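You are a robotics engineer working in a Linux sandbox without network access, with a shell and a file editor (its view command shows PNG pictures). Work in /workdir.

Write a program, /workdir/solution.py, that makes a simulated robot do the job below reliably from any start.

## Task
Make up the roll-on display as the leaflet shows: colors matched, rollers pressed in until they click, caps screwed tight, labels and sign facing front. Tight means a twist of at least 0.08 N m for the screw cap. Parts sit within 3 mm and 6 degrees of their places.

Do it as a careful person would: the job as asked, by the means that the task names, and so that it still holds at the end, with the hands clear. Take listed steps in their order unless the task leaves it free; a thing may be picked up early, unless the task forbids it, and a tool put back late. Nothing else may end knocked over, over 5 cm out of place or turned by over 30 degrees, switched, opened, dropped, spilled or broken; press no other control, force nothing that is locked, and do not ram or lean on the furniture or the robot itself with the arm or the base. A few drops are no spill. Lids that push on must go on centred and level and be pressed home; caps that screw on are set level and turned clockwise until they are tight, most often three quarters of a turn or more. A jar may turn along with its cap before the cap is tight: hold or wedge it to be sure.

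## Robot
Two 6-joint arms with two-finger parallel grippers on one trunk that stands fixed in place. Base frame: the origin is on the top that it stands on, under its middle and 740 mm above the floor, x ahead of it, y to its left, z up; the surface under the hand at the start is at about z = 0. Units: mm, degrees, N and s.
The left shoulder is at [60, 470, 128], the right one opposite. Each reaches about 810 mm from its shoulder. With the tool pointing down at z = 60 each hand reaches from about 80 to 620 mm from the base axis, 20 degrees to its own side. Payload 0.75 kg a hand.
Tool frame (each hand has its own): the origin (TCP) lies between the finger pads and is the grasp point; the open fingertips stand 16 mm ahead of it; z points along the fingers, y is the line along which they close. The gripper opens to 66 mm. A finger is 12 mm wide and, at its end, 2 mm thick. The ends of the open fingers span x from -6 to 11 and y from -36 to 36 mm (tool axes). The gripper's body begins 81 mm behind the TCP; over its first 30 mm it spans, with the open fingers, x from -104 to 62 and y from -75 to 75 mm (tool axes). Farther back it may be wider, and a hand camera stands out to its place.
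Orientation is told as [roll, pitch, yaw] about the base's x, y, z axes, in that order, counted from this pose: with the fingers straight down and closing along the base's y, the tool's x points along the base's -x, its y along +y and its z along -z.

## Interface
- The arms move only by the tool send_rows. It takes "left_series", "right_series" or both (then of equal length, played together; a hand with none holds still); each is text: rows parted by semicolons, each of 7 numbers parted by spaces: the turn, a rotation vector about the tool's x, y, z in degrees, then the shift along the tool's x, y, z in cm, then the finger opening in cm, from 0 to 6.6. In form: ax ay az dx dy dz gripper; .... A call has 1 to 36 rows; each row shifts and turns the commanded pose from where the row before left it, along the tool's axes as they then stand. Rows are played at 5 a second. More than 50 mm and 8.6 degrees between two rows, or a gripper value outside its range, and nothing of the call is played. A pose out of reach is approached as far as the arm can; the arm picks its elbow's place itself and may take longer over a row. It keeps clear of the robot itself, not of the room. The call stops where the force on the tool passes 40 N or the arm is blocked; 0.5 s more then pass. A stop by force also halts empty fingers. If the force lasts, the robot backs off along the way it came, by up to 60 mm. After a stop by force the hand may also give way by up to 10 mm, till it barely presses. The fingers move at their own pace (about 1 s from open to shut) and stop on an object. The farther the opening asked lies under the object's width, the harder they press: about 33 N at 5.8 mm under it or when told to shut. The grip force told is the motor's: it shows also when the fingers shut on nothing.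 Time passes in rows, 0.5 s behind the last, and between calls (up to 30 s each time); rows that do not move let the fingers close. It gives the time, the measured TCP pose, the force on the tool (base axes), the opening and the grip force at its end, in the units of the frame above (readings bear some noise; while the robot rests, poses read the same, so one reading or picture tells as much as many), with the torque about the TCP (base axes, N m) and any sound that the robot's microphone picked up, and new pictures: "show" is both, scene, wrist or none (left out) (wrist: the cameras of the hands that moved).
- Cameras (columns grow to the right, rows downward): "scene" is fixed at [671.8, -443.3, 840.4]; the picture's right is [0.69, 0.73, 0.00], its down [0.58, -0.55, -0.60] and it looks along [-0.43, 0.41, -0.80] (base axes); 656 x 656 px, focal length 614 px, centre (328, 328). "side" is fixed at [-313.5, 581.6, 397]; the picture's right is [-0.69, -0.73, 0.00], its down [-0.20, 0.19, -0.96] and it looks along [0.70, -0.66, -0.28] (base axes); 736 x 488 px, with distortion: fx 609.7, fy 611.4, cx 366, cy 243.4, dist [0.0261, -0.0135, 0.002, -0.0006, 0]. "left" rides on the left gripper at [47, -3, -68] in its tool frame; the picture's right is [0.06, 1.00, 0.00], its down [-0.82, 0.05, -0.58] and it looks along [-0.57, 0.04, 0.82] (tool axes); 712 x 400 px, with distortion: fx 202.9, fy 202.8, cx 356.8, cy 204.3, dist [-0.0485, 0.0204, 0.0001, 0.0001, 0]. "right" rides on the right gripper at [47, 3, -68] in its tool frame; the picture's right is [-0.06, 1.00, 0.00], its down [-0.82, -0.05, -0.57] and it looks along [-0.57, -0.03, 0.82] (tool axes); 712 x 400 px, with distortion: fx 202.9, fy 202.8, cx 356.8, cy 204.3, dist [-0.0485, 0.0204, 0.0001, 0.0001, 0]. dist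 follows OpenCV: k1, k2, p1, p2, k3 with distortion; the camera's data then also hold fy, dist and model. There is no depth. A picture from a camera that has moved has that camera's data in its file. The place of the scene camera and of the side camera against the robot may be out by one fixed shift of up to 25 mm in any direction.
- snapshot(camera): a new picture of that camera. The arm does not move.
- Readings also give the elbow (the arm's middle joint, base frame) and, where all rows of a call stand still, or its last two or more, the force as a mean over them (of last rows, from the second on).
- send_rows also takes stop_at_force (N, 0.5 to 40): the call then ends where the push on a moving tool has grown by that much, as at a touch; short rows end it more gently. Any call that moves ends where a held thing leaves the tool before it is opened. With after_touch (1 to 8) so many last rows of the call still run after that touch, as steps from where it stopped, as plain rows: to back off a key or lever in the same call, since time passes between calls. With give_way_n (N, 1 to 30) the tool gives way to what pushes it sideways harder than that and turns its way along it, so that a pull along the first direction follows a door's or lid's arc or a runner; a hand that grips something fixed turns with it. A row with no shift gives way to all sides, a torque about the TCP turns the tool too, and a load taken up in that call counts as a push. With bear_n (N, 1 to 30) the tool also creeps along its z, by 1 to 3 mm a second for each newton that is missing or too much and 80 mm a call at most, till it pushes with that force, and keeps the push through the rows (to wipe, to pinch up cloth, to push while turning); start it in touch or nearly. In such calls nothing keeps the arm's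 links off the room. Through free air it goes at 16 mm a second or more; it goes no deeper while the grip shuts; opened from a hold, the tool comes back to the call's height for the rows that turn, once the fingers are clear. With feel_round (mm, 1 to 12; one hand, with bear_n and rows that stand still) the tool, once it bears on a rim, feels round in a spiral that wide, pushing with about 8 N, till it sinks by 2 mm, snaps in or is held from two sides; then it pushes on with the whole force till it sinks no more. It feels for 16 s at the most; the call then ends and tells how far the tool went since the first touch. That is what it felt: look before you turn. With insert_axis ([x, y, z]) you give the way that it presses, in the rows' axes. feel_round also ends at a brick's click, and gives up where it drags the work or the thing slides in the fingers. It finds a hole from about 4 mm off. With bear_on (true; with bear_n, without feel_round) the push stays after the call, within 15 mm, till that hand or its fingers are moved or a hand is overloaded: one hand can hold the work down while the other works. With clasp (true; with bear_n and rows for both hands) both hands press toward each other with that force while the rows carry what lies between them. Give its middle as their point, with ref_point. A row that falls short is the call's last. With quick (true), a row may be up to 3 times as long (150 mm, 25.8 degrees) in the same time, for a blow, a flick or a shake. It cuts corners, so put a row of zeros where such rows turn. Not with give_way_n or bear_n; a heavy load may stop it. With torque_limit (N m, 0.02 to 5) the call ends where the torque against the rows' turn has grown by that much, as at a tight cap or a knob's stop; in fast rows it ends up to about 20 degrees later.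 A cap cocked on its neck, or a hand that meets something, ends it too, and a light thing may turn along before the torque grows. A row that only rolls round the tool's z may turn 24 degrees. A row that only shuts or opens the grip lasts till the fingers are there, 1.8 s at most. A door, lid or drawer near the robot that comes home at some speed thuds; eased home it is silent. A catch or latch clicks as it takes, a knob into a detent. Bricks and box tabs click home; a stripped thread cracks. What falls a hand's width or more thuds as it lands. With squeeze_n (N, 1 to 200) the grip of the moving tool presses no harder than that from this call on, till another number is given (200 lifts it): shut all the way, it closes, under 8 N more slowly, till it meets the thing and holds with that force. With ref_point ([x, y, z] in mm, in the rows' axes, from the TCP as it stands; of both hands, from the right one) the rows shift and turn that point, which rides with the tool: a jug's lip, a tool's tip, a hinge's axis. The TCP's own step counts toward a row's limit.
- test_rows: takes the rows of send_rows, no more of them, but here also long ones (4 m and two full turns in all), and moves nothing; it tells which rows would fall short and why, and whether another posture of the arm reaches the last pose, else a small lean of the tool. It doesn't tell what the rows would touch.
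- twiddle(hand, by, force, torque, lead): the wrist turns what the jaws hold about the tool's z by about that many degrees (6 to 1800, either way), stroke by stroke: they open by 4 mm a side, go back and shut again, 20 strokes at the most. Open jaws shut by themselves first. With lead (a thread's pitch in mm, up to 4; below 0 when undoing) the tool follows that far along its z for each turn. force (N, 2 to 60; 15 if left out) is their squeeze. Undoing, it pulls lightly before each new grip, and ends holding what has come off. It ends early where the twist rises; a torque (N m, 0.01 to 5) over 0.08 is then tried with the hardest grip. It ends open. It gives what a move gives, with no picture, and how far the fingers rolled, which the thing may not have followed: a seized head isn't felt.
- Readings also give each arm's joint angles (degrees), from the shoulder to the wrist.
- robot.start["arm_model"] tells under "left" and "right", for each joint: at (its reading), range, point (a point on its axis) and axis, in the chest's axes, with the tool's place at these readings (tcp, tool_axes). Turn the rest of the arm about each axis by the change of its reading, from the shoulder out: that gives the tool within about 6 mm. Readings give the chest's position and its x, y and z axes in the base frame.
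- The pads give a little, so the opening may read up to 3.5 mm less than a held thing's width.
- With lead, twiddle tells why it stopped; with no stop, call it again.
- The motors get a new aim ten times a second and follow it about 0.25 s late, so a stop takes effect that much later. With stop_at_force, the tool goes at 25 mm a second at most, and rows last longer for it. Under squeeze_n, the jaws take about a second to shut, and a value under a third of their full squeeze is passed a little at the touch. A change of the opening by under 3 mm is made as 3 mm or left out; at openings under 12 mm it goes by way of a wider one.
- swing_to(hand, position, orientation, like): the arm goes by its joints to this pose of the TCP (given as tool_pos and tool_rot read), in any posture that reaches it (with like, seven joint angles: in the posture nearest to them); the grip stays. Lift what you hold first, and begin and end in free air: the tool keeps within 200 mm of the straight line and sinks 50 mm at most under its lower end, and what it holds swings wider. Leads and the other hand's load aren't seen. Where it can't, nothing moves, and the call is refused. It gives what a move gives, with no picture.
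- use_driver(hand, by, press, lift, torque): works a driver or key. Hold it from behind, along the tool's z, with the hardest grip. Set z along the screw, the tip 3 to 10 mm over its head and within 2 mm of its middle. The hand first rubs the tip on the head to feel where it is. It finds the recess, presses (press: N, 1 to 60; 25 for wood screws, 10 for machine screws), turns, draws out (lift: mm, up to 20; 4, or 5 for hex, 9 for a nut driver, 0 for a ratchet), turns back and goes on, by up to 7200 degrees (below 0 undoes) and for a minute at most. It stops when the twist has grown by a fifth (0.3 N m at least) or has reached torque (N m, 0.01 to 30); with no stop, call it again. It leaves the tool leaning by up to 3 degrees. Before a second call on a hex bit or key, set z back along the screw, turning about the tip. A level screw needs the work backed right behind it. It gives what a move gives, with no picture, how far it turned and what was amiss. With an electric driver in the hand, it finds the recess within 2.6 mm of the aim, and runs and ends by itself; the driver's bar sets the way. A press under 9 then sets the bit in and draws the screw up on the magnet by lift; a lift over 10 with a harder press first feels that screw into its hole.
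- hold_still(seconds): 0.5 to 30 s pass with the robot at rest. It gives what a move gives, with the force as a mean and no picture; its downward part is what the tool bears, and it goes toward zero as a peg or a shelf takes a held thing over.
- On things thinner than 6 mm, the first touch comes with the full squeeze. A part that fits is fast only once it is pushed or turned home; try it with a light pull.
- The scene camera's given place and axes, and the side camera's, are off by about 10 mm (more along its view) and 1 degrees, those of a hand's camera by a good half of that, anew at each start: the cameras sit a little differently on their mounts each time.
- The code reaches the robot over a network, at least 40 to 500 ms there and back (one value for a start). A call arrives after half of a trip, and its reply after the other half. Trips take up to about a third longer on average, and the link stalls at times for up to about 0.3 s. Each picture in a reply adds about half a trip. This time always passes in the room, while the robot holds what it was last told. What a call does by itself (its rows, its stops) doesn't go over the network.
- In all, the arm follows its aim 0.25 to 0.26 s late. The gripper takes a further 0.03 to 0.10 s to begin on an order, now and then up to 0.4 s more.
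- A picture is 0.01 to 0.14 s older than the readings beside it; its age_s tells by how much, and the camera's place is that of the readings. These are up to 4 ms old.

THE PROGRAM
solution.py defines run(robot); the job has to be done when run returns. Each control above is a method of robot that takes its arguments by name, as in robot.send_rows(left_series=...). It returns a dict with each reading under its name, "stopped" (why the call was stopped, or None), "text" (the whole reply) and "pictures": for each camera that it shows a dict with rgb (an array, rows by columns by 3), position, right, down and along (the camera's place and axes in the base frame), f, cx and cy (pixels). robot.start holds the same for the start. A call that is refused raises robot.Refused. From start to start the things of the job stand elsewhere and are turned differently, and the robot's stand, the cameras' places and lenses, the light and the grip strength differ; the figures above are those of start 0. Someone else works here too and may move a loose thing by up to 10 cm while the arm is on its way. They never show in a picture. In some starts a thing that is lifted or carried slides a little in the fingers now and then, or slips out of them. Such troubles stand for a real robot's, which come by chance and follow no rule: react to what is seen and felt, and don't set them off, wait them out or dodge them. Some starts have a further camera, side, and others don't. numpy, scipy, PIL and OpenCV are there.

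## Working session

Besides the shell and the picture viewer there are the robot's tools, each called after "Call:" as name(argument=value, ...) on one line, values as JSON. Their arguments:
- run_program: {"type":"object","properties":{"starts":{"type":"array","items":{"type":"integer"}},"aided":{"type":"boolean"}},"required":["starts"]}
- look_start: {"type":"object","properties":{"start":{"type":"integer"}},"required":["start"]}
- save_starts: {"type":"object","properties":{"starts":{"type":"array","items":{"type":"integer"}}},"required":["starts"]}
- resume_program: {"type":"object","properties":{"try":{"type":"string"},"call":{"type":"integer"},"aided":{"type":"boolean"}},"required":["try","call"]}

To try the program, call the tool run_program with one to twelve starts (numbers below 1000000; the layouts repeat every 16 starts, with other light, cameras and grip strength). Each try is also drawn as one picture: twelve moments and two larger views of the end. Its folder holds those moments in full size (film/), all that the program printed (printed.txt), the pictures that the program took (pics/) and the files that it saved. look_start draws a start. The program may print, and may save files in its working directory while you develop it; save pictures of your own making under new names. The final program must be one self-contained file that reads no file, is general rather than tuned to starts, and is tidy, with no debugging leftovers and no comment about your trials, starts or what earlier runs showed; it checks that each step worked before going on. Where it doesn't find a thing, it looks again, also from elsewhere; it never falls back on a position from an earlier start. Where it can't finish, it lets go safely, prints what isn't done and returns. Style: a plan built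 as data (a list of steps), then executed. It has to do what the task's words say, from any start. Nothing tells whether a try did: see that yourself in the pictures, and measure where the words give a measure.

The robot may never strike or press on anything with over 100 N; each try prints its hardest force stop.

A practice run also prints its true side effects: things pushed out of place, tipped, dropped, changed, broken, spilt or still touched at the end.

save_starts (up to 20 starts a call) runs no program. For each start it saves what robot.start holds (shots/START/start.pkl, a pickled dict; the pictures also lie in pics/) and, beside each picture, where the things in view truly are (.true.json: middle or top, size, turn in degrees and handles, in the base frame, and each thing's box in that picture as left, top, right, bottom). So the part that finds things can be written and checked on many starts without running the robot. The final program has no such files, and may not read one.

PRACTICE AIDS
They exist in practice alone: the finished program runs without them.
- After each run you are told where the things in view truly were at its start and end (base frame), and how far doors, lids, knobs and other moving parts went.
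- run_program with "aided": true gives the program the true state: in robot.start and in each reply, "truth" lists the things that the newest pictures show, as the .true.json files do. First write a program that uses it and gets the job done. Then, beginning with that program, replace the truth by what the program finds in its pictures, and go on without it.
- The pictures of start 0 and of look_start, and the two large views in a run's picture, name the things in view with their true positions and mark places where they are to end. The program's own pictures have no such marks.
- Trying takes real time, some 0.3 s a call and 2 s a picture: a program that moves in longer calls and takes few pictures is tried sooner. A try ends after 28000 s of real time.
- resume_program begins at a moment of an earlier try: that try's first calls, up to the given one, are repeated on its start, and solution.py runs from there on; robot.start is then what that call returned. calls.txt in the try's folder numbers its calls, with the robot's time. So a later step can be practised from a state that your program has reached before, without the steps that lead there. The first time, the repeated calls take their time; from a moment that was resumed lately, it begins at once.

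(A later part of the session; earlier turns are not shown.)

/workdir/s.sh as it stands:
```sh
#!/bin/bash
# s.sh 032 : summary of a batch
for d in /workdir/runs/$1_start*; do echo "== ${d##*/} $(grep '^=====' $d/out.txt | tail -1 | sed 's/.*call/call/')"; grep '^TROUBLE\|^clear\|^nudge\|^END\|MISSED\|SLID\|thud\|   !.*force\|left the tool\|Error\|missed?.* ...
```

Call:
run_program(starts=[51,52,53,54,56,57,58,59,60,61,63,79])

```text
start 51: the program ran to its end; ended at 2280 s after 1319 calls; force stops 0; side effects: none; picture: runs/041_start51/film.png
truly, at the start (base frame, mm): lavender oil bottle middle [137.0, 1.0, 38.0], turned 15.0 degrees; rose oil bottle middle [483.0, 165.0, 38.0], turned -24.0 degrees; orange oil bottle middle [428.0, 215.0, 38.0], turned -106.0 degrees; lemon oil bottle middle [493.0, 96.0, 38.0], turned -73.0 degrees; mint oil bottle middle [139.0, 137.0, 38.0], turned -99.0 degrees; juniper oil bottle middle [95.0, 229.0, 38.0], turned -100.0 degrees; wooden sign middle [451.0, -341.0, 76.0], turned -94.0 degrees; roller plug middle [162.0, -76.0, 9.0], turned -64.0 degrees; screw cap middle [327.0, -303.0, 17.0], turned -91.0 degrees; roller plug middle [562.0, -331.0, 9.0], turned 1.0 degrees; screw cap middle [209.0, -483.0, 14.0], turned 71.0 degrees; roller plug middle [495.0, -3.0, 9.0], turned -46.0 degrees; screw cap middle [206.0, -246.0, 14.0], turned 46.0 degrees; roller plug middle [331.0, -138.0, 9.0], turned 4.0 degrees; screw cap middle [386.0, -508.0, 17.0], turned -58.0 degrees; roller plug middle [427.0, 136.0, 9.0], turned 58.0 degrees
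truly, at the end (base frame, mm): lavender oil bottle middle [400.0, 65.0, 46.0], turned -93.0 degrees; rose oil bottle middle [400.0, 7.0, 46.0], turned -93.0 degrees; orange oil bottle middle [400.0, -51.0, 46.0], turned -93.0 degrees; lemon oil bottle middle [400.0, -109.0, 46.0], turned -90.0 degrees; mint oil bottle middle [400.0, -167.0, 46.0], turned -92.0 degrees; juniper oil bottle middle [400.0, -225.0, 46.0], turned -90.0 degrees; wooden sign middle [445.0, -79.0, 78.0], turned -90.0 degrees; roller plug middle [400.0, 65.0, 89.0], turned 137.0 degrees; screw cap middle [400.0, 65.0, 90.0], turned -153.0 degrees; roller plug middle [400.0, 7.0, 89.0], turned 140.0 degrees; screw cap middle [400.0, 7.0, 90.0], turned 26.0 degrees; roller plug middle [400.0, -51.0, 89.0], turned 136.0 degrees; screw cap middle [400.0, -51.0, 90.0], turned 13.0 degrees; roller plug middle [400.0, -109.0, 89.0], turned -155.0 degrees; screw cap middle [400.0, -109.0, 90.0], turned 167.0 degrees; roller plug middle [400.0, -167.0, 89.0], turned -76.0 degrees
The display is made up.

start 52: the program ran to its end; ended at 2148 s after 1202 calls; force stops 0; side effects: none; picture: runs/041_start52/film.png
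truly, at the start (base frame, mm): lavender oil bottle middle [315.0, 280.0, 38.0], turned 109.0 degrees; rose oil bottle middle [98.0, -91.0, 38.0], turned 149.0 degrees; orange oil bottle middle [388.0, -105.0, 38.0], turned 3.0 degrees; lemon oil bottle middle [161.0, 305.0, 38.0], turned -116.0 degrees; mint oil bottle middle [147.0, 226.0, 38.0], turned -155.0 degrees; juniper oil bottle middle [237.0, 321.0, 38.0], turned 92.0 degrees; wooden sign middle [359.0, -338.0, 76.0], turned -129.0 degrees; roller plug middle [248.0, -122.0, 9.0], turned 84.0 degrees; screw cap middle [381.0, -448.0, 17.0], turned -109.0 degrees; roller plug middle [246.0, -69.0, 9.0], turned -135.0 degrees; screw cap middle [212.0, -527.0, 17.0], turned -116.0 degrees; roller plug middle [191.0, 143.0, 9.0], turned -140.0 degrees; screw cap middle [157.0, -342.0, 14.0], turned 155.0 degrees; roller plug middle [31.0, 248.0, 9.0], turned 7.0 degrees; screw cap middle [304.0, -502.0, 17.0], turned -124.0 degrees; roller plug middle [90.0, 62.0, 9.0], turned 26.0 degrees
truly, at the end (base frame, mm): lavender oil bottle middle [300.0, 65.0, 46.0], turned -93.0 degrees; rose oil bottle middle [300.0, 7.0, 46.0], turned -92.0 degrees; orange oil bottle middle [300.0, -51.0, 46.0], turned -93.0 degrees; lemon oil bottle middle [300.0, -109.0, 46.0], turned -90.0 degrees; mint oil bottle middle [300.0, -167.0, 46.0], turned -90.0 degrees; juniper oil bottle middle [299.0, -225.0, 46.0], turned -90.0 degrees; wooden sign middle [345.0, -79.0, 78.0], turned -90.0 degrees; roller plug middle [300.0, 65.0, 89.0], turned 131.0 degrees; screw cap middle [300.0, 65.0, 90.0], turned -37.0 degrees; roller plug middle [300.0, 7.0, 89.0], turned 105.0 degrees; screw cap middle [300.0, 7.0, 90.0],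 turned -149.0 degrees; roller plug middle [300.0, -51.0, 89.0], turned 156.0 degrees; screw cap middle [300.0, -51.0, 90.0], turned 150.0 degrees; roller plug middle [300.0, -109.0, 89.0], turned 151.0 degrees; screw cap middle [300.0, -109.0, 90.0], turned 55.0 degrees; roller plug middle [300.0, -167.0, 89.0], turned 150.0 degrees
The display is made up.

start 53: the program ran to its end; ended at 2342 s after 1220 calls; force stops 0; side effects: none; picture: runs/041_start53/film.png
truly, at the start (base frame, mm): lavender oil bottle middle [204.0, 78.0, 38.0], turned -11.0 degrees; rose oil bottle middle [203.0, 229.0, 38.0], turned 74.0 degrees; orange oil bottle middle [428.0, 121.0, 38.0], turned -172.0 degrees; lemon oil bottle middle [492.0, 172.0, 38.0], turned -51.0 degrees; mint oil bottle middle [408.0, 229.0, 38.0], turned -115.0 degrees; juniper oil bottle middle [188.0, 171.0, 38.0], turned -7.0 degrees; wooden sign middle [442.0, -399.0, 76.0], turned -115.0 degrees; roller plug middle [296.0, 245.0, 9.0], turned 155.0 degrees; screw cap middle [232.0, -387.0, 17.0], turned -84.0 degrees; roller plug middle [495.0, -227.0, 9.0], turned -176.0 degrees; screw cap middle [196.0, -439.0, 14.0], turned -72.0 degrees; roller plug middle [326.0, -193.0, 9.0], turned -47.0 degrees; screw cap middle [205.0, -267.0, 17.0], turned -72.0 degrees; roller plug middle [334.0, 91.0, 9.0], turned 164.0 degrees; screw cap middle [373.0, -499.0, 17.0], turned -84.0 degrees; roller plug middle [159.0, -316.0, 9.0], turned 152.0 degrees
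truly, at the end (base frame, mm): lavender oil bottle middle [400.0, 65.0, 46.0], turned -92.0 degrees; rose oil bottle middle [400.0, 7.0, 46.0], turned -93.0 degrees; orange oil bottle middle [400.0, -51.0, 46.0], turned -92.0 degrees; lemon oil bottle middle [400.0, -109.0, 46.0], turned -92.0 degrees; mint oil bottle middle [400.0, -167.0, 46.0], turned -90.0 degrees; juniper oil bottle middle [400.0, -225.0, 46.0], turned -92.0 degrees; wooden sign middle [445.0, -80.0, 78.0], turned -90.0 degrees; roller plug middle [400.0, 65.0, 89.0], turned 114.0 degrees; screw cap middle [400.0, 65.0, 90.0], turned -12.0 degrees; roller plug middle [400.0, 7.0, 89.0], turned -179.0 degrees; screw cap middle [400.0, 7.0, 90.0], turned -63.0 degrees; roller plug middle [400.0, -51.0, 89.0], turned -161.0 degrees; screw cap middle [400.0, -51.0, 90.0], turned 16.0 degrees; roller plug middle [400.0, -109.0, 89.0], turned 142.0 degrees; screw cap middle [400.0, -109.0, 90.0], turned -68.0 degrees; roller plug middle [400.0, -167.0, 89.0], turned -175.0 degrees
The display is made up.

start 54: the program ran to its end; ended at 1977 s after 1168 calls; force stops 0; side effects: none; picture: runs/041_start54/film.png
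truly, at the start (base frame, mm): lavender oil bottle middle [396.0, 352.0, 38.0], turned -33.0 degrees; rose oil bottle middle [229.0, 309.0, 38.0], turned 103.0 degrees; orange oil bottle middle [134.0, 109.0, 38.0], turned 178.0 degrees; lemon oil bottle middle [330.0, 222.0, 38.0], turned 132.0 degrees; mint oil bottle middle [209.0, 228.0, 38.0], turned 71.0 degrees; juniper oil bottle middle [470.0, 251.0, 38.0], turned -48.0 degrees; wooden sign middle [488.0, -346.0, 76.0], turned -67.0 degrees; roller plug middle [430.0, -53.0, 9.0], turned -117.0 degrees; screw cap middle [345.0, -359.0, 17.0], turned -57.0 degrees; roller plug middle [118.0, -64.0, 9.0], turned -82.0 degrees; screw cap middle [349.0, -493.0, 17.0], turned -64.0 degrees; roller plug middle [296.0, -132.0, 9.0], turned -138.0 degrees; screw cap middle [254.0, -235.0, 17.0], turned -62.0 degrees; roller plug middle [265.0, -37.0, 9.0], turned -26.0 degrees; screw cap middle [402.0, -317.0, 17.0], turned -123.0 degrees; roller plug middle [382.0, -265.0, 9.0], turned -75.0 degrees
truly, at the end (base frame, mm): lavender oil bottle middle [350.0, 115.0, 46.0], turned -93.0 degrees; rose oil bottle middle [350.0, 57.0, 46.0], turned -92.0 degrees; orange oil bottle middle [350.0, -1.0, 46.0], turned -93.0 degrees; lemon oil bottle middle [350.0, -59.0, 46.0], turned -93.0 degrees; mint oil bottle middle [350.0, -117.0, 46.0], turned -91.0 degrees; juniper oil bottle middle [350.0, -175.0, 46.0], turned -92.0 degrees; wooden sign middle [395.0, -30.0, 78.0], turned -90.0 degrees; screw cap middle [350.0, 115.0, 90.0], turned 106.0 degrees; roller plug middle [350.0, 57.0, 89.0], turned 157.0 degrees; screw cap middle [350.0, 57.0, 90.0], turned -171.0 degrees; roller plug middle [350.0, -1.0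, 89.0], turned 119.0 degrees; screw cap middle [350.0, -1.0, 90.0], turned 131.0 degrees; roller plug middle [350.0, -59.0, 89.0], turned -161.0 degrees; screw cap middle [350.0, -59.0, 90.0], turned -80.0 degrees; roller plug middle [350.0, -117.0, 89.0], turned -149.0 degrees; screw cap middle [350.0, -117.0, 90.0], turned 92.0 degrees
The display is made up.

start 56: the program ran to its end; ended at 3412 s after 2008 calls; force stops 0; side effects: none; picture: runs/041_start56/film.png
truly, at the start (base frame, mm): lavender oil bottle middle [189.0, 368.0, 38.0], turned 88.0 degrees; rose oil bottle middle [111.0, 180.0, 38.0], turned 68.0 degrees; orange oil bottle middle [455.0, 45.0, 38.0], turned -162.0 degrees; lemon oil bottle middle [394.0, 495.0, 38.0], turned 75.0 degrees; mint oil bottle middle [445.0, 102.0, 38.0], turned -149.0 degrees; juniper oil bottle middle [287.0, 376.0, 38.0], turned -120.0 degrees; wooden sign middle [400.0, -336.0, 76.0], turned -90.0 degrees; roller plug middle [473.0, 318.0, 9.0], turned -48.0 degrees; screw cap middle [330.0, -351.0, 14.0], turned -93.0 degrees; roller plug middle [157.0, -188.0, 9.0], turned -76.0 degrees; screw cap middle [260.0, -447.0, 17.0], turned -111.0 degrees; roller plug middle [272.0, 11.0, 9.0], turned -78.0 degrees; screw cap middle [167.0, -286.0, 17.0], turned -64.0 degrees; roller plug middle [143.0, 8.0, 9.0], turned 94.0 degrees; screw cap middle [313.0, -429.0, 17.0], turned -59.0 degrees; roller plug middle [455.0, -59.0, 9.0], turned -175.0 degrees
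truly, at the end (base frame, mm): lavender oil bottle middle [350.0, 115.0, 46.0], turned -90.0 degrees; rose oil bottle middle [350.0, 57.0, 46.0], turned -92.0 degrees; orange oil bottle middle [350.0, -1.0, 46.0], turned -93.0 degrees; lemon oil bottle middle [350.0, -59.0, 46.0], turned -92.0 degrees; mint oil bottle middle [422.0, 87.0, 39.0], turned -169.0 degrees; juniper oil bottle middle [349.0, -175.0, 46.0], turned -90.0 degrees; wooden sign middle [395.0, -29.0, 78.0], turned -90.0 degrees; roller plug middle [350.0, 115.0, 89.0], turned 124.0 degrees; screw cap middle [350.0, 115.0, 90.0], turned 50.0 degrees; roller plug middle [350.0, 57.0, 89.0], turned -143.0 degrees; screw cap middle [350.0, 57.0, 90.0], turned -5.0 degrees; roller plug middle [350.0, -1.0, 89.0], turned 148.0 degrees; screw cap middle [350.0, -1.0, 90.0], turned 8.0 degrees; roller plug middle [350.0, -59.0, 89.0], turned -140.0 degrees; screw cap middle [350.0, -59.0, 90.0], turned 179.0 degrees; roller plug middle [455.0, -59.0, 9.0], turned -175.0 degrees
Not done: stand the mint bottle in its pocket; press in the mint roller; screw on the mint cap

start 57: the program ran to its end; ended at 2067 s after 1268 calls; force stops 0; side effects: none; picture: runs/041_start57/film.png
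truly, at the start (base frame, mm): lavender oil bottle middle [368.0, 170.0, 38.0], turned 71.0 degrees; rose oil bottle middle [531.0, 153.0, 38.0], turned -140.0 degrees; orange oil bottle middle [275.0, 135.0, 38.0], turned 63.0 degrees; lemon oil bottle middle [498.0, 297.0, 38.0], turned -148.0 degrees; mint oil bottle middle [460.0, 424.0, 38.0], turned -20.0 degrees; juniper oil bottle middle [301.0, 271.0, 38.0], turned 112.0 degrees; wooden sign middle [524.0, -414.0, 76.0], turned -65.0 degrees; roller plug middle [202.0, 185.0, 9.0], turned 148.0 degrees; screw cap middle [247.0, -269.0, 17.0], turned -85.0 degrees; roller plug middle [396.0, 62.0, 22.0], turned 177.0 degrees; screw cap middle [218.0, -466.0, 17.0], turned -103.0 degrees; roller plug middle [476.0, 21.0, 9.0], turned 47.0 degrees; screw cap middle [309.0, -297.0, 14.0], turned 23.0 degrees; roller plug middle [340.0, -150.0, 9.0], turned -87.0 degrees; screw cap middle [414.0, -398.0, 14.0], turned 101.0 degrees; roller plug middle [183.0, -159.0, 9.0], turned 32.0 degrees
truly, at the end (base frame, mm): lavender oil bottle middle [400.0, 65.0, 46.0], turned -93.0 degrees; rose oil bottle middle [400.0, 7.0, 46.0], turned -92.0 degrees; orange oil bottle middle [400.0, -51.0, 46.0], turned -93.0 degrees; lemon oil bottle middle [400.0, -108.0, 46.0], turned -90.0 degrees; mint oil bottle middle [400.0, -167.0, 46.0], turned -92.0 degrees; juniper oil bottle middle [400.0, -225.0, 46.0], turned -92.0 degrees; wooden sign middle [445.0, -79.0, 78.0], turned -90.0 degrees; roller plug middle [400.0, 65.0, 89.0], turned 137.0 degrees; screw cap middle [400.0, 65.0, 90.0], turned -103.0 degrees; roller plug middle [400.0, 7.0, 89.0], turned -95.0 degrees; screw cap middle [400.0, 7.0, 90.0],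 turned -77.0 degrees; screw cap middle [400.0, -51.0, 90.0], turned -22.0 degrees; roller plug middle [400.0, -108.0, 89.0], turned -159.0 degrees; screw cap middle [400.0, -108.0, 90.0], turned -12.0 degrees; roller plug middle [400.0, -167.0, 89.0], turned -149.0 degrees; screw cap middle [400.0, -167.0, 90.0], turned 126.0 degrees
The display is made up.

start 58: the program ran to its end; ended at 1987 s after 1126 calls; force stops 0; side effects: none; picture: runs/041_start58/film.png
truly, at the start (base frame, mm): lavender oil bottle middle [416.0, 400.0, 38.0], turned -111.0 degrees; rose oil bottle middle [148.0, -22.0, 38.0], turned -158.0 degrees; orange oil bottle middle [100.0, 146.0, 38.0], turned 156.0 degrees; lemon oil bottle middle [151.0, 291.0, 38.0], turned 79.0 degrees; mint oil bottle middle [282.0, 250.0, 38.0], turned 93.0 degrees; juniper oil bottle middle [215.0, 420.0, 38.0], turned 75.0 degrees; wooden sign middle [464.0, -355.0, 76.0], turned -84.0 degrees; roller plug middle [459.0, 184.0, 9.0], turned -29.0 degrees; screw cap middle [366.0, -396.0, 17.0], turned -118.0 degrees; roller plug middle [277.0, 90.0, 9.0], turned 140.0 degrees; screw cap middle [250.0, -467.0, 17.0], turned -89.0 degrees; roller plug middle [114.0, -168.0, 9.0], turned -36.0 degrees; screw cap middle [207.0, -242.0, 14.0], turned -111.0 degrees; roller plug middle [287.0, 201.0, 9.0], turned 135.0 degrees; screw cap middle [284.0, -386.0, 17.0], turned -81.0 degrees; roller plug middle [141.0, 43.0, 9.0], turned -81.0 degrees
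truly, at the end (base frame, mm): lavender oil bottle middle [350.0, 115.0, 46.0], turned -92.0 degrees; rose oil bottle middle [350.0, 57.0, 46.0], turned -91.0 degrees; orange oil bottle middle [350.0, -1.0, 46.0], turned -92.0 degrees; lemon oil bottle middle [350.0, -59.0, 46.0], turned -91.0 degrees; mint oil bottle middle [350.0, -117.0, 46.0], turned -91.0 degrees; juniper oil bottle middle [349.0, -175.0, 46.0], turned -90.0 degrees; wooden sign middle [395.0, -29.0, 78.0], turned -90.0 degrees; roller plug middle [350.0, 115.0, 89.0], turned 124.0 degrees; screw cap middle [350.0, 115.0, 90.0], turned 44.0 degrees; roller plug middle [350.0, 57.0, 89.0], turned 159.0 degrees; screw cap middle [350.0, 57.0, 90.0], turned 29.0 degrees; roller plug middle [350.0, -1.0, 89.0], turned -142.0 degrees; screw cap middle [350.0, -1.0, 90.0], turned -14.0 degrees; screw cap middle [350.0, -59.0, 90.0], turned 143.0 degrees; roller plug middle [350.0, -117.0, 89.0], turned 148.0 degrees; screw cap middle [350.0, -117.0, 90.0], turned 74.0 degrees
The display is made up.

start 59: the program ran to its end; ended at 4790 s after 3400 calls; force stops 0; side effects: none; picture: runs/041_start59/film.png
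truly, at the start (base frame, mm): lavender oil bottle middle [289.0, 206.0, 38.0], turned -11.0 degrees; rose oil bottle middle [120.0, 318.0, 38.0], turned 109.0 degrees; orange oil bottle middle [72.0, 64.0, 38.0], turned 137.0 degrees; lemon oil bottle middle [313.0, 298.0, 38.0], turned -41.0 degrees; mint oil bottle middle [413.0, 268.0, 38.0], turned 39.0 degrees; juniper oil bottle middle [221.0, 204.0, 38.0], turned 108.0 degrees; wooden sign middle [476.0, -413.0, 76.0], turned -97.0 degrees; roller plug middle [277.0, 156.0, 9.0], turned 103.0 degrees; screw cap middle [379.0, -416.0, 17.0], turned -82.0 degrees; roller plug middle [193.0, -78.0, 9.0], turned 133.0 degrees; screw cap middle [208.0, -406.0, 14.0], turned 167.0 degrees; roller plug middle [360.0, 134.0, 9.0], turned 105.0 degrees; screw cap middle [198.0, -217.0, 17.0], turned -80.0 degrees; roller plug middle [524.0, 261.0, 9.0], turned -99.0 degrees; screw cap middle [385.0, -484.0, 14.0], turned 86.0 degrees; roller plug middle [513.0, 62.0, 9.0], turned -57.0 degrees
truly, at the end (base frame, mm): lavender oil bottle middle [400.0, 65.0, 46.0], turned -93.0 degrees; rose oil bottle middle [400.0, 7.0, 46.0], turned -92.0 degrees; orange oil bottle middle [400.0, -50.0, 46.0], turned -91.0 degrees; lemon oil bottle middle [400.0, -109.0, 46.0], turned -92.0 degrees; mint oil bottle middle [400.0, -167.0, 46.0], turned -92.0 degrees; juniper oil bottle middle [400.0, -225.0, 46.0], turned -92.0 degrees; wooden sign middle [455.0, -385.0, 70.0], turned -79.0 degrees; roller plug middle [400.0, 65.0, 89.0], turned 120.0 degrees; screw cap middle [400.0, 65.0, 90.0], turned -145.0 degrees; screw cap middle [400.0, 7.0, 90.0], turned -16.0 degrees; roller plug middle [400.0, -50.0, 89.0],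 turned 144.0 degrees; screw cap middle [400.0, -50.0, 90.0], turned 99.0 degrees; roller plug middle [400.0, -109.0, 89.0], turned 147.0 degrees; screw cap middle [400.0, -109.0, 90.0], turned -3.0 degrees; roller plug middle [400.0, -167.0, 89.0], turned 149.0 degrees; screw cap middle [400.0, -167.0, 90.0], turned 149.0 degrees
Not done: stand the sign in its slot

start 60: the program ran to its end; ended at 2111 s after 1178 calls; force stops 0; side effects: none; picture: runs/041_start60/film.png
truly, at the start (base frame, mm): lavender oil bottle middle [204.0, 365.0, 38.0], turned -112.0 degrees; rose oil bottle middle [441.0, 210.0, 38.0], turned -92.0 degrees; orange oil bottle middle [511.0, 253.0, 38.0], turned -8.0 degrees; lemon oil bottle middle [368.0, 368.0, 38.0], turned 45.0 degrees; mint oil bottle middle [279.0, 479.0, 38.0], turned -180.0 degrees; juniper oil bottle middle [345.0, 458.0, 38.0], turned -2.0 degrees; wooden sign middle [453.0, -320.0, 76.0], turned -91.0 degrees; roller plug middle [328.0, 33.0, 9.0], turned 158.0 degrees; screw cap middle [325.0, -366.0, 17.0], turned -83.0 degrees; roller plug middle [378.0, 163.0, 9.0], turned -130.0 degrees; screw cap middle [185.0, -423.0, 17.0], turned -65.0 degrees; roller plug middle [304.0, -213.0, 9.0], turned -177.0 degrees; screw cap middle [186.0, -256.0, 14.0], turned -47.0 degrees; roller plug middle [323.0, 221.0, 9.0], turned -136.0 degrees; screw cap middle [268.0, -319.0, 17.0], turned -74.0 degrees; roller plug middle [565.0, 170.0, 9.0], turned 45.0 degrees
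truly, at the end (base frame, mm): lavender oil bottle middle [400.0, 115.0, 46.0], turned -92.0 degrees; rose oil bottle middle [400.0, 57.0, 46.0], turned -92.0 degrees; orange oil bottle middle [400.0, -1.0, 46.0], turned -93.0 degrees; lemon oil bottle middle [400.0, -59.0, 46.0], turned -91.0 degrees; mint oil bottle middle [400.0, -117.0, 46.0], turned -92.0 degrees; juniper oil bottle middle [400.0, -175.0, 46.0], turned -92.0 degrees; wooden sign middle [445.0, -29.0, 78.0], turned -90.0 degrees; roller plug middle [400.0, 115.0, 89.0], turned 139.0 degrees; screw cap middle [400.0, 115.0, 90.0], turned 58.0 degrees; roller plug middle [400.0, 57.0, 89.0], turned 156.0 degrees; screw cap middle [400.0, 57.0, 90.0], turned -66.0 degrees; roller plug middle [400.0, -1.0, 89.0], turned -145.0 degrees; screw cap middle [400.0, -1.0, 90.0], turned -18.0 degrees; screw cap middle [400.0, -59.0, 90.0], turned 120.0 degrees; roller plug middle [400.0, -117.0, 89.0], turned 179.0 degrees; screw cap middle [400.0, -117.0, 90.0], turned -17.0 degrees
The display is made up.

start 61: the program ran to its end; ended at 2031 s after 1168 calls; force stops 0; side effects: none; picture: runs/041_start61/film.png
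truly, at the start (base frame, mm): lavender oil bottle middle [506.0, 294.0, 38.0], turned 30.0 degrees; rose oil bottle middle [190.0, 347.0, 38.0], turned 12.0 degrees; orange oil bottle middle [400.0, 211.0, 38.0], turned 51.0 degrees; lemon oil bottle middle [340.0, -37.0, 38.0], turned 35.0 degrees; mint oil bottle middle [482.0, 76.0, 38.0], turned 64.0 degrees; juniper oil bottle middle [158.0, 154.0, 38.0], turned -167.0 degrees; wooden sign middle [489.0, -419.0, 76.0], turned -76.0 degrees; roller plug middle [170.0, 24.0, 9.0], turned 21.0 degrees; screw cap middle [467.0, -317.0, 14.0], turned 45.0 degrees; roller plug middle [273.0, 109.0, 9.0], turned -163.0 degrees; screw cap middle [227.0, -424.0, 17.0], turned -77.0 degrees; roller plug middle [251.0, 171.0, 9.0], turned 66.0 degrees; screw cap middle [195.0, -332.0, 14.0], turned -92.0 degrees; roller plug middle [514.0, -67.0, 9.0], turned 19.0 degrees; screw cap middle [409.0, -423.0, 14.0], turned -55.0 degrees; roller plug middle [196.0, -236.0, 9.0], turned 165.0 degrees
truly, at the end (base frame, mm): lavender oil bottle middle [400.0, 65.0, 46.0], turned -91.0 degrees; rose oil bottle middle [400.0, 7.0, 46.0], turned -90.0 degrees; orange oil bottle middle [400.0, -51.0, 46.0], turned -92.0 degrees; lemon oil bottle middle [400.0, -109.0, 46.0], turned -92.0 degrees; mint oil bottle middle [400.0, -167.0, 46.0], turned -93.0 degrees; juniper oil bottle middle [400.0, -224.0, 46.0], turned -91.0 degrees; wooden sign middle [445.0, -79.0, 78.0], turned -90.0 degrees; roller plug middle [400.0, 65.0, 89.0], turned 116.0 degrees; screw cap middle [400.0, 65.0, 90.0], turned 0.0 degrees; roller plug middle [400.0, 7.0, 89.0], turned 146.0 degrees; screw cap middle [400.0, 7.0, 90.0], turned -3.0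 degrees; roller plug middle [400.0, -51.0, 89.0], turned 175.0 degrees; screw cap middle [400.0, -51.0, 90.0], turned -18.0 degrees; roller plug middle [400.0, -109.0, 89.0], turned -164.0 degrees; screw cap middle [400.0, -109.0, 90.0], turned -18.0 degrees; roller plug middle [400.0, -167.0, 89.0], turned -164.0 degrees
The display is made up.

start 63: the program ran to its end; ended at 2350 s after 1337 calls; force stops 0; side effects: none; picture: runs/041_start63/film.png
truly, at the start (base frame, mm): lavender oil bottle middle [190.0, 84.0, 38.0], turned 55.0 degrees; rose oil bottle middle [336.0, 390.0, 38.0], turned 93.0 degrees; orange oil bottle middle [456.0, 123.0, 38.0], turned -35.0 degrees; lemon oil bottle middle [78.0, 210.0, 38.0], turned 18.0 degrees; mint oil bottle middle [243.0, 211.0, 38.0], turned 178.0 degrees; juniper oil bottle middle [466.0, 264.0, 38.0], turned -118.0 degrees; wooden sign middle [458.0, -245.0, 76.0], turned -86.0 degrees; roller plug middle [196.0, 22.0, 9.0], turned 124.0 degrees; screw cap middle [366.0, -273.0, 17.0], turned -63.0 degrees; roller plug middle [124.0, -147.0, 9.0], turned -97.0 degrees; screw cap middle [354.0, -437.0, 17.0], turned -128.0 degrees; roller plug middle [307.0, 208.0, 9.0], turned -4.0 degrees; screw cap middle [203.0, -295.0, 17.0], turned -105.0 degrees; roller plug middle [225.0, -158.0, 9.0], turned -158.0 degrees; screw cap middle [283.0, -405.0, 14.0], turned -7.0 degrees; roller plug middle [161.0, 265.0, 9.0], turned 137.0 degrees
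truly, at the end (base frame, mm): lavender oil bottle middle [350.0, 115.0, 46.0], turned -92.0 degrees; rose oil bottle middle [350.0, 57.0, 46.0], turned -92.0 degrees; orange oil bottle middle [350.0, -1.0, 46.0], turned -92.0 degrees; lemon oil bottle middle [350.0, -58.0, 46.0], turned -90.0 degrees; mint oil bottle middle [350.0, -117.0, 46.0], turned -90.0 degrees; juniper oil bottle middle [350.0, -174.0, 46.0], turned -90.0 degrees; wooden sign middle [395.0, -29.0, 78.0], turned -90.0 degrees; roller plug middle [350.0, 115.0, 89.0], turned 142.0 degrees; screw cap middle [350.0, 115.0, 90.0], turned 173.0 degrees; roller plug middle [350.0, 57.0, 89.0], turned -54.0 degrees; screw cap middle [350.0, 57.0, 90.0], turned 124.0 degrees; roller plug middle [350.0, -1.0, 89.0], turned 139.0 degrees; screw cap middle [350.0, -1.0, 90.0], turned 177.0 degrees; roller plug middle [350.0, -58.0, 89.0], turned -119.0 degrees; screw cap middle [350.0, -58.0, 90.0], turned 19.0 degrees; roller plug middle [350.0, -117.0, 89.0], turned 153.0 degrees
The display is made up.

start 79: the program ran to its end; ended at 2266 s after 1220 calls; force stops 0; side effects: none; picture: runs/041_start79/film.png
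truly, at the start (base frame, mm): lavender oil bottle middle [190.0, 84.0, 38.0], turned 55.0 degrees; rose oil bottle middle [336.0, 390.0, 38.0], turned 93.0 degrees; orange oil bottle middle [456.0, 123.0, 38.0], turned -35.0 degrees; lemon oil bottle middle [78.0, 210.0, 38.0], turned 18.0 degrees; mint oil bottle middle [243.0, 211.0, 38.0], turned 178.0 degrees; juniper oil bottle middle [466.0, 264.0, 38.0], turned -118.0 degrees; wooden sign middle [458.0, -245.0, 76.0], turned -86.0 degrees; roller plug middle [196.0, 22.0, 9.0], turned 124.0 degrees; screw cap middle [366.0, -273.0, 17.0], turned -63.0 degrees; roller plug middle [124.0, -147.0, 9.0], turned -97.0 degrees; screw cap middle [354.0, -437.0, 17.0], turned -128.0 degrees; roller plug middle [307.0, 208.0, 9.0], turned -4.0 degrees; screw cap middle [203.0, -295.0, 17.0], turned -105.0 degrees; roller plug middle [225.0, -158.0, 9.0], turned -158.0 degrees; screw cap middle [283.0, -405.0, 14.0], turned -7.0 degrees; roller plug middle [161.0, 265.0, 9.0], turned 137.0 degrees
truly, at the end (base frame, mm): lavender oil bottle middle [350.0, 115.0, 46.0], turned -91.0 degrees; rose oil bottle middle [350.0, 57.0, 46.0], turned -91.0 degrees; orange oil bottle middle [349.0, -1.0, 46.0], turned -90.0 degrees; lemon oil bottle middle [349.0, -58.0, 46.0], turned -90.0 degrees; mint oil bottle middle [350.0, -117.0, 46.0], turned -90.0 degrees; juniper oil bottle middle [350.0, -175.0, 46.0], turned -91.0 degrees; wooden sign middle [395.0, -29.0, 78.0], turned -90.0 degrees; roller plug middle [350.0, 115.0, 89.0], turned 143.0 degrees; screw cap middle [350.0, 115.0, 90.0], turned 175.0 degrees; roller plug middle [350.0, 57.0, 89.0], turned -53.0 degrees; screw cap middle [350.0, 57.0, 90.0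], turned 125.0 degrees; roller plug middle [349.0, -1.0, 89.0], turned 137.0 degrees; screw cap middle [349.0, -1.0, 90.0], turned 180.0 degrees; roller plug middle [349.0, -58.0, 89.0], turned 179.0 degrees; screw cap middle [349.0, -58.0, 90.0], turned 20.0 degrees; roller plug middle [350.0, -117.0, 89.0], turned 100.0 degrees
The display is made up.
```

```bash
cd /workdir; ./s.sh 041 130; f() { sed 's/np.float64//g; s/array//g; s/np\.//g; s/  */ /g' | cut -c1-150; }; grep -n 'mint bottle' runs/041_start56/out.txt | f | head -24
```

```text
== 041_start51 call 1314 wall 1529
1 clear? orange plug inf
1  MISSED the hole lavender bottle
1  ! 331 send_rows {'stopped in row 8 (left hand)': 'the held thing left the tool; the commanded pose is now the measured one'} stop
1 TROUBLE stand the juniper bottle in its pocket | the left arm was stopped: stopped in row 8 (left hand): the held thing left the t
1  MISSED the hole lavender plug
1  MISSED the hole lemon plug
3  SLID
1 missed? lavender cap True
1 TROUBLE press in the juniper roller | something nearby has been moved
1 END []
== 041_start52 call 1197 wall 1491
1 clear? rose plug inf
1  SLID
2  MISSED the hole juniper plug
1 END []
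== 041_start53 call 1215 wall 1512
2  MISSED the hole orange bottle
1  ! 374 send_rows {'stopped in row 11 (left hand)': 'the held thing left the tool; the commanded pose is now the measured one'} sto
1 TROUBLE press in the lavender roller | the left arm was stopped: stopped in row 11 (left hand): the held thing left the tool; the 
1  MISSED the hole lavender cap
1 END []
== 041_start54 call 1163 wall 1359
1 clear? lavender plug inf
1  ! 89 send_rows {'stopped in row 4 (right hand)': 'the held thing left the tool; the commanded pose is now the measured one'} stop
1 TROUBLE move the lavender plug out of the way | the right arm was stopped: stopped in row 4 (right hand): the held thing left the 
1 clear? lemon plug 5.0
3  SLID
1 END []
== 041_start56 call 2003 wall 2092
1 TROUBLE stand the mint bottle in its pocket | the mint bottle has slid down and hangs by its neck
1 TROUBLE stand the juniper bottle in its pocket | the juniper bottle has left its place
6 missed? mint bottle True
8 TROUBLE stand the mint bottle in its pocket | the mint bottle is not to be found
1 TROUBLE stand the mint bottle in its pocket | it is not clear which way the mint bottle faces
1 missed? rose plug True
2 TROUBLE press in the rose roller | the rose plug has left its place
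1 nudge rose plug right -1.4 [-0.9 -0.5 0. ] [ 0.3 -0.4 -0.9] [ 191.6 -101.6 21.2]
1 nudge rose plug right -1.7 [-0.9 -0.5 0. ] [ 0.1 -0.2 -1. ] [ 192.9 -104.1 24. ]
1 END ['stand the mint bottle in its pocket', 'press in the mint roller', 'screw on the mint cap']
== 041_start57 call 1261 wall 1427
2 clear? rose plug inf
1 TROUBLE move the rose plug out of the way | the rose plug has left its place
1 clear? orange plug inf
1 nudge orange plug left 0.1 [1. 0.3 0. ] [ 0.1 -0.2 -1. ] [472.9 13.3 30.4]
5  SLID
1  ! 235 send_rows {'stopped in row 9 (left hand)': 'the held thing left the tool; the commanded pose is now the measured one'} stop
1 TROUBLE stand the orange bottle in its pocket | the left arm was stopped: stopped in row 9 (left hand): the held thing left the to
1  MISSED the hole mint bottle
1 TROUBLE stand the mint bottle in its pocket | the mint bottle is not seen in the fingers
1 END []
== 041_start58 call 1121 wall 1373
1 clear? juniper plug inf
1 nudge juniper plug left -1.2 [-0.5 -0.9 0. ] [ 0.4 -0.3 -0.9] [ 303.2 -120.8 24.8]
1 TROUBLE stand the lavender bottle in its pocket | the lavender bottle has left its place
3  SLID
1  MISSED the hole lemon plug
1 END []
== 041_start59 call 1379 wall 1550
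2 TROUBLE press in the lavender roller | the lavender plug has left its place
1 missed? rose plug True
1 TROUBLE press in the rose roller | the rose plug has left its place
2  MISSED the hole mint plug
1  MISSED the hole rose plug
2  SLID
118  MISSED the hole sign
1 TROUBLE stand the sign in its slot | the sign does not go into its place
11 TROUBLE in recovery the sign does not go into its place
7 TROUBLE in recovery the sign does not go down into the slot
6 TROUBLE stand the sign in its slot | a hand is not free
3 TROUBLE stand the sign in its slot | the sign is not to be found
1 END ['stand the sign in its slot']
== 041_start60 call 1173 wall 1449
1 clear? rose plug inf
1 nudge rose plug left 2.3 [-0.9 0.5 0. ] [ 0. -0.3 -1. ] [400.1 160. 23.8]
3  SLID
1 END []
== 041_start61 call 1163 wall 1329
2 TROUBLE stand the lemon bottle in its pocket | the lemon bottle has left its place
1 TROUBLE stand the mint bottle in its pocket | the mint bottle has left its place
2  MISSED the hole orange plug
2  SLID
1 END []
== 041_start63 call 1332 wall 1594
1 clear? lemon plug inf
1 nudge lemon plug right -0.6 [-1. 0.3 0. ] [ 0. 0. -1.] [ 232.8 -159.2 30.3]
1  MISSED the hole lavender plug
1 nudge juniper plug right -2.7 [-0.3 1. 0. ] [ 0.1 -0.5 -0.9] [ 460.3 -157.3 23.2]
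1 missed? juniper plug True
1 nudge juniper plug right -2.7 [ 0.7 -0.7 0. ] [-0.2 -0.2 -1. ] [417.9 -83.9 23.9]
1 TROUBLE press in the juniper roller | the right arm cannot reach along its line
1 nudge juniper plug right -4.7 [ 0.9 -0.5 0. ] [-0.1 -0.2 -1. ] [ 426.7 -100.9 22.1]
1 nudge juniper plug right 15.6 [0. 1. 0.] [ 0.3 -0.3 -0.9] [ 452.1 -142.5 21.2]
1 nudge juniper plug left 10.9 [0. 1. 0.] [ 0.3 -0.5 -0.8] [ 455.5 -107.2 17.5]
1 END []
== 041_start79 call 1215 wall 1542
1 clear? lemon plug inf
1 nudge lemon plug right -1.4 [-1. 0. 0.] [ 0. 0. -1.] [ 232.2 -155.3 31.5]
1 missed? lemon plug True
3  SLID
1 missed? mint plug True
1 TROUBLE press in the mint roller | the mint plug has left its place
1 nudge juniper plug right -2.3 [0.3 1. 0. ] [ 0.1 -0.5 -0.8] [ 452.4 -160.8 23.4]
1  MISSED the hole juniper plug
1 END []
43:find mint bottle 0.81 (([443.7, 101.9, 39.3]), False_)
66:missed? mint bottle False
192:locate mint bottle 1 [((0.83), ([445.3, 101.2, 37.5]), False_), ((0.82), ([444.9, 101.5, 38.7]), False_)]
194:plan mint bottle left relay 4.6 grip 3 tilts [0, 0] [160. -40. 0.]
196: refit mint bottle 22 0.72
199: refit mint bottle 31 0.81
204:TROUBLE stand the mint bottle in its pocket | the mint bottle has slid down and hangs by its neck
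223:missed? mint bottle True
229:find mint bottle 0.5 None
237:find mint bottle 0.5 None
244:find mint bottle 0.5 None
250:find mint bottle 0.5 None
254:find mint bottle 0.5 None
262:find mint bottle 0.52 (([428.7, 72.6, 38.1]), False_)
264:missed? mint bottle True
265:locate mint bottle 1 [((0.0), ([428.7, 72.6, 38.1]), False_)]
267:locate mint bottle 2 [((0.45), ([426.3, 86.2, 38.1]), False_), ((0.32), ([425.9, 95.4, 14. ]), True_)]
270:find mint bottle 0.55 None
278:find mint bottle 0.5 None
285:find mint bottle 0.5 None
292:find mint bottle 0.5 None
298:find mint bottle 0.5 None
302:find mint bottle 0.5 None
303:TROUBLE stand the mint bottle in its pocket | the mint bottle is not to be found
```

View /workdir/runs/041_start56/film.png

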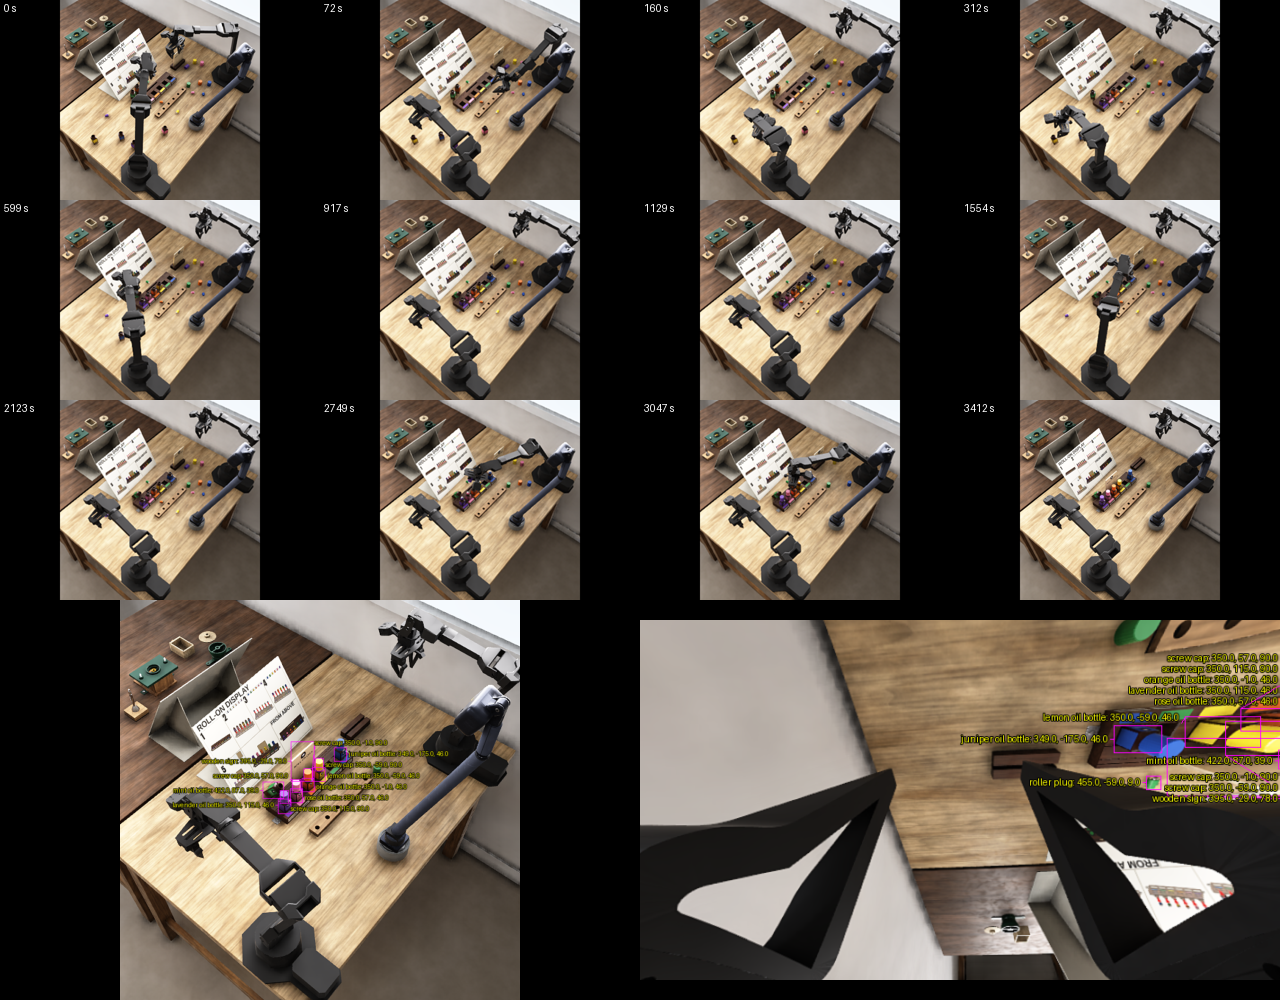

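View /workdir/runs/041_start59/film.png

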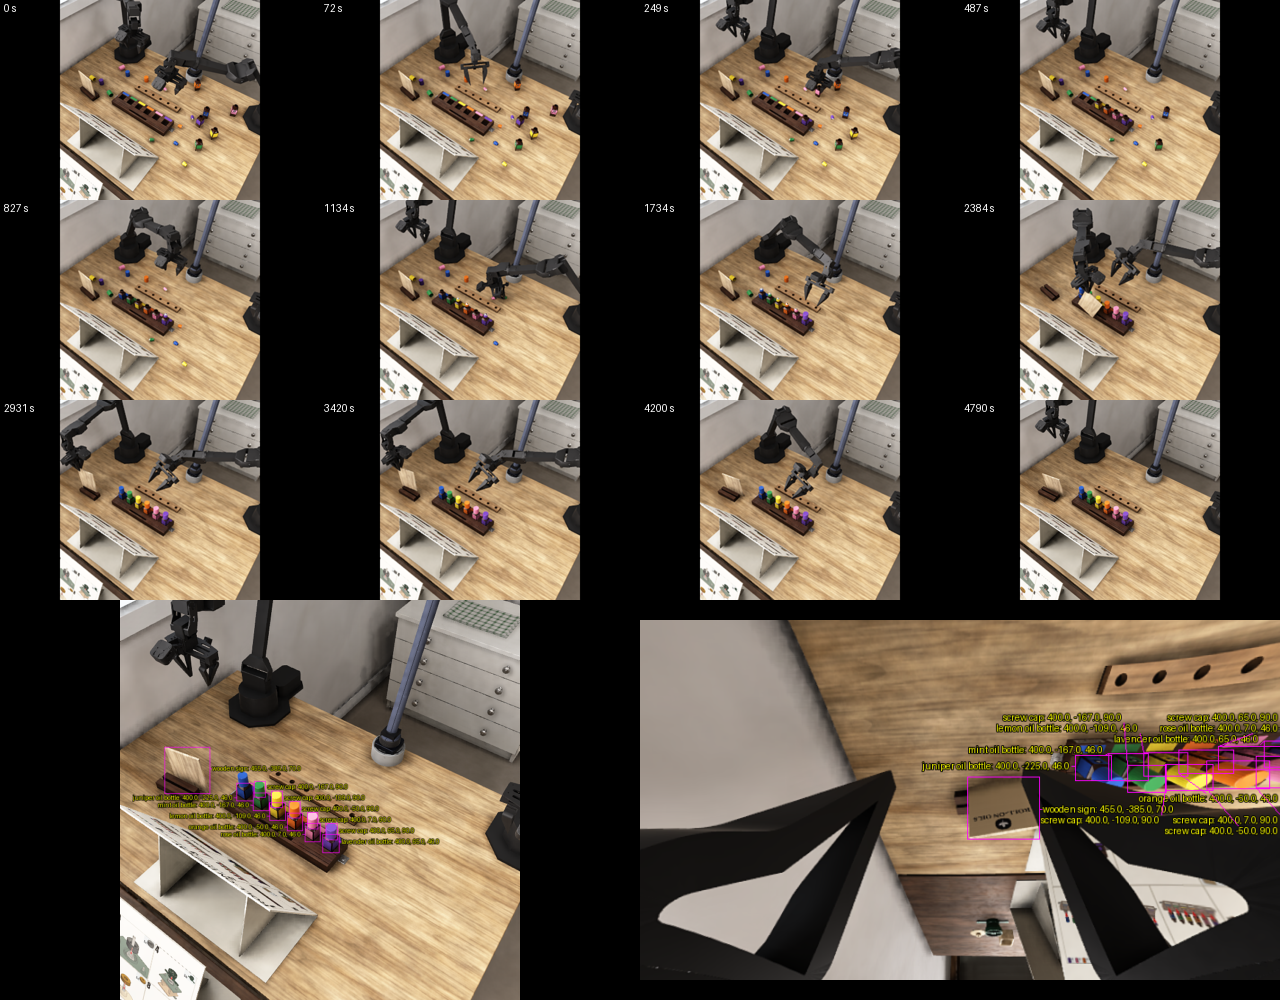

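```bash
cd /workdir && f() { sed 's/np.float64//g; s/array//g; s/np\.//g; s/  */ /g' | cut -c1-150; }; sed -n 192,224p runs/041_start56/out.txt | f; echo; n=$(grep -n '===== screw on the juniper' runs/041_start59/out.txt | cut -d: -f1); sed -n "$n,$((n+48))p" runs/041_start59/out.txt | grep -v 'TRUE' | f; grep -n 'watch sign' runs/041_start59/out.txt | head -8 | f
```

```text
locate mint bottle 1 [((0.83), ([445.3, 101.2, 37.5]), False_), ((0.82), ([444.9, 101.5, 38.7]), False_)]
logo [ 0. nan nan 1.]
plan mint bottle left relay 4.6 grip 3 tilts [0, 0] [160. -40. 0.]
 pic 58 call 213
 refit mint bottle 22 0.72
 hover [-0.3 -0.1 1.5] [-1.1 0.7 0.9]
 pic 59 call 215
 refit mint bottle 31 0.81
 hover [-0.2 -0. -1.1] [-0. -0.2 0.1]
 at [-0. 0.4 -0. ] [-0.5 0.8 -1.1] 47.02715171235306
 shut 29.2 32.9
 pic 60 call 223
TROUBLE stand the mint bottle in its pocket | the mint bottle has slid down and hangs by its neck
 pic 61 call 226
 touch 20.0 [ 0.8 -0.4 18.9] [ 0.5 -1. 0.1]
 touch 17.5 [ 0.5 -0.5 18.6] [-1.2 1.1 -0.9]
 touch 15.0 [ 1.1 -1. 18.5] [ 2.1 -2.3 0.3]
 pic 62 call 238
locate juniper bottle 1 [((0.74), ([287.7, 375.5, 38. ]), False_), ((0.74), ([287.7, 375.4, 37.6]), False_)]
 pic 63 call 240
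locate juniper bottle 2 [((0.76), ([285.4, 375.9, 40.6]), False_), ((0.76), ([285.4, 376. , 40.5]), False_)]
logo [ 0. nan nan 1.]
plan juniper bottle left relay 4.35 grip 3 tilts [1, 0] [160. 60. 0.]
 pic 64 call 243
 refit juniper bottle 10 0.65
TROUBLE stand the juniper bottle in its pocket | the juniper bottle has left its place
 pic 65 call 248
 pic 66 call 250
find juniper bottle 0.55 None
 pic 67 call 253
 pic 68 call 256
missed? mint bottle True
 pic 69 call 259

===== screw on the juniper cap call 1379 wall 1550
 pic 260 call 1381
 pic 261 call 1383
sign [-0.2 0.2 0.6 -0.2 -0. 0.1]
plan sign right direct 0.55 grip 1 tilts [0, 0] [443.7 -87.9 8. ]
 pic 262 call 1386
 refit sign 57
 hover [-0. -0.2 -1.2] [ 0.2 -0. -0. ]
 pic 263 call 1388
 refit sign 95
 hover [0. 0.1 0.2] [-0.3 0. 0. ]
 at [ 0. 0.1 -0.1] [-0. -0.2 -0.1] 136.59218957619646
 shut 5.1 28.2
 pic 264 call 1393
 in hand [ 0.3 -0. -0. ] [-0. 0.1 0. ] 5.1
 pic 265 call 1395
 in hand [ 0.4 -0. 0.9] [ 0. -0.2 0. ] 5.5
 pic 266 call 1405
 rack 22 [-1. -0.3 -0.1]
watch sign 25 [17.8 -0. 0. 0. 35.6 16.1] 0.0
 pic 267 call 1407
 rack 16 [-1.2 1.8 -0.3]
watch sign 31 [ 8. 0. 0. -0. 17.3 -8.4] 0.0
 pic 268 call 1409
 rack 0 [-0. 0. 0.]
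watch sign 26 [10. -0. 0. 0. 21. 4.1] 0.0
 pic 269 call 1413
 in hand [ 0.4 0. -0.2] [-0. 0.4 0. ] 5.7
 rack 10 [-0.1 -0.1 -0.1]
 sink 22.0 [ 5.1 1.5 33. ] [ 5.3 1.5 11.3]
 MISSED the hole sign
 pic 270 call 1418
 in hand [0.5 0. 0.2] [0. 0. 0.] 5.7
 sink 22.0 [ 2.6 1.6 32.7] [ 3.2 -0.5 18.3]
 MISSED the hole sign
 pic 271 call 1423
 in hand [ 0.4 -0. 0.5] [ 0. -0.8 -0. ] 6.2
 sink 22.0 [ 5.5 1.7 33.2] [ 3.7 -0.2 18.8]
 MISSED the hole sign
 pic 272 call 1428
 in hand [-0.2 -0. 0.3] [ 0. -0.6 -0. ] 6.2
 sink 22.0 [-0.1 1.4 32.1] [ 2.5 -1.1 18.1]
 MISSED the hole sign
 pic 273 call 1436
 in hand [-0. -0. 0.3] [ 0. -0.4 -0. ] 6.4
 sink 22.0 [ 6.3 -0.2 32.5] [-0.2 -4.4 18.7]
 MISSED the hole sign
 pic 274 call 1440
 in hand [-0.4 -0. 0.3] [-0. 0.1 -0. ] 6.2
1088:watch sign 25 [17.8 -0. 0. 0. 35.6 16.1] 0.0
1091:watch sign 31 [ 8. 0. 0. -0. 17.3 -8.4] 0.0
1094:watch sign 26 [10. -0. 0. 0. 21. 4.1] 0.0
```

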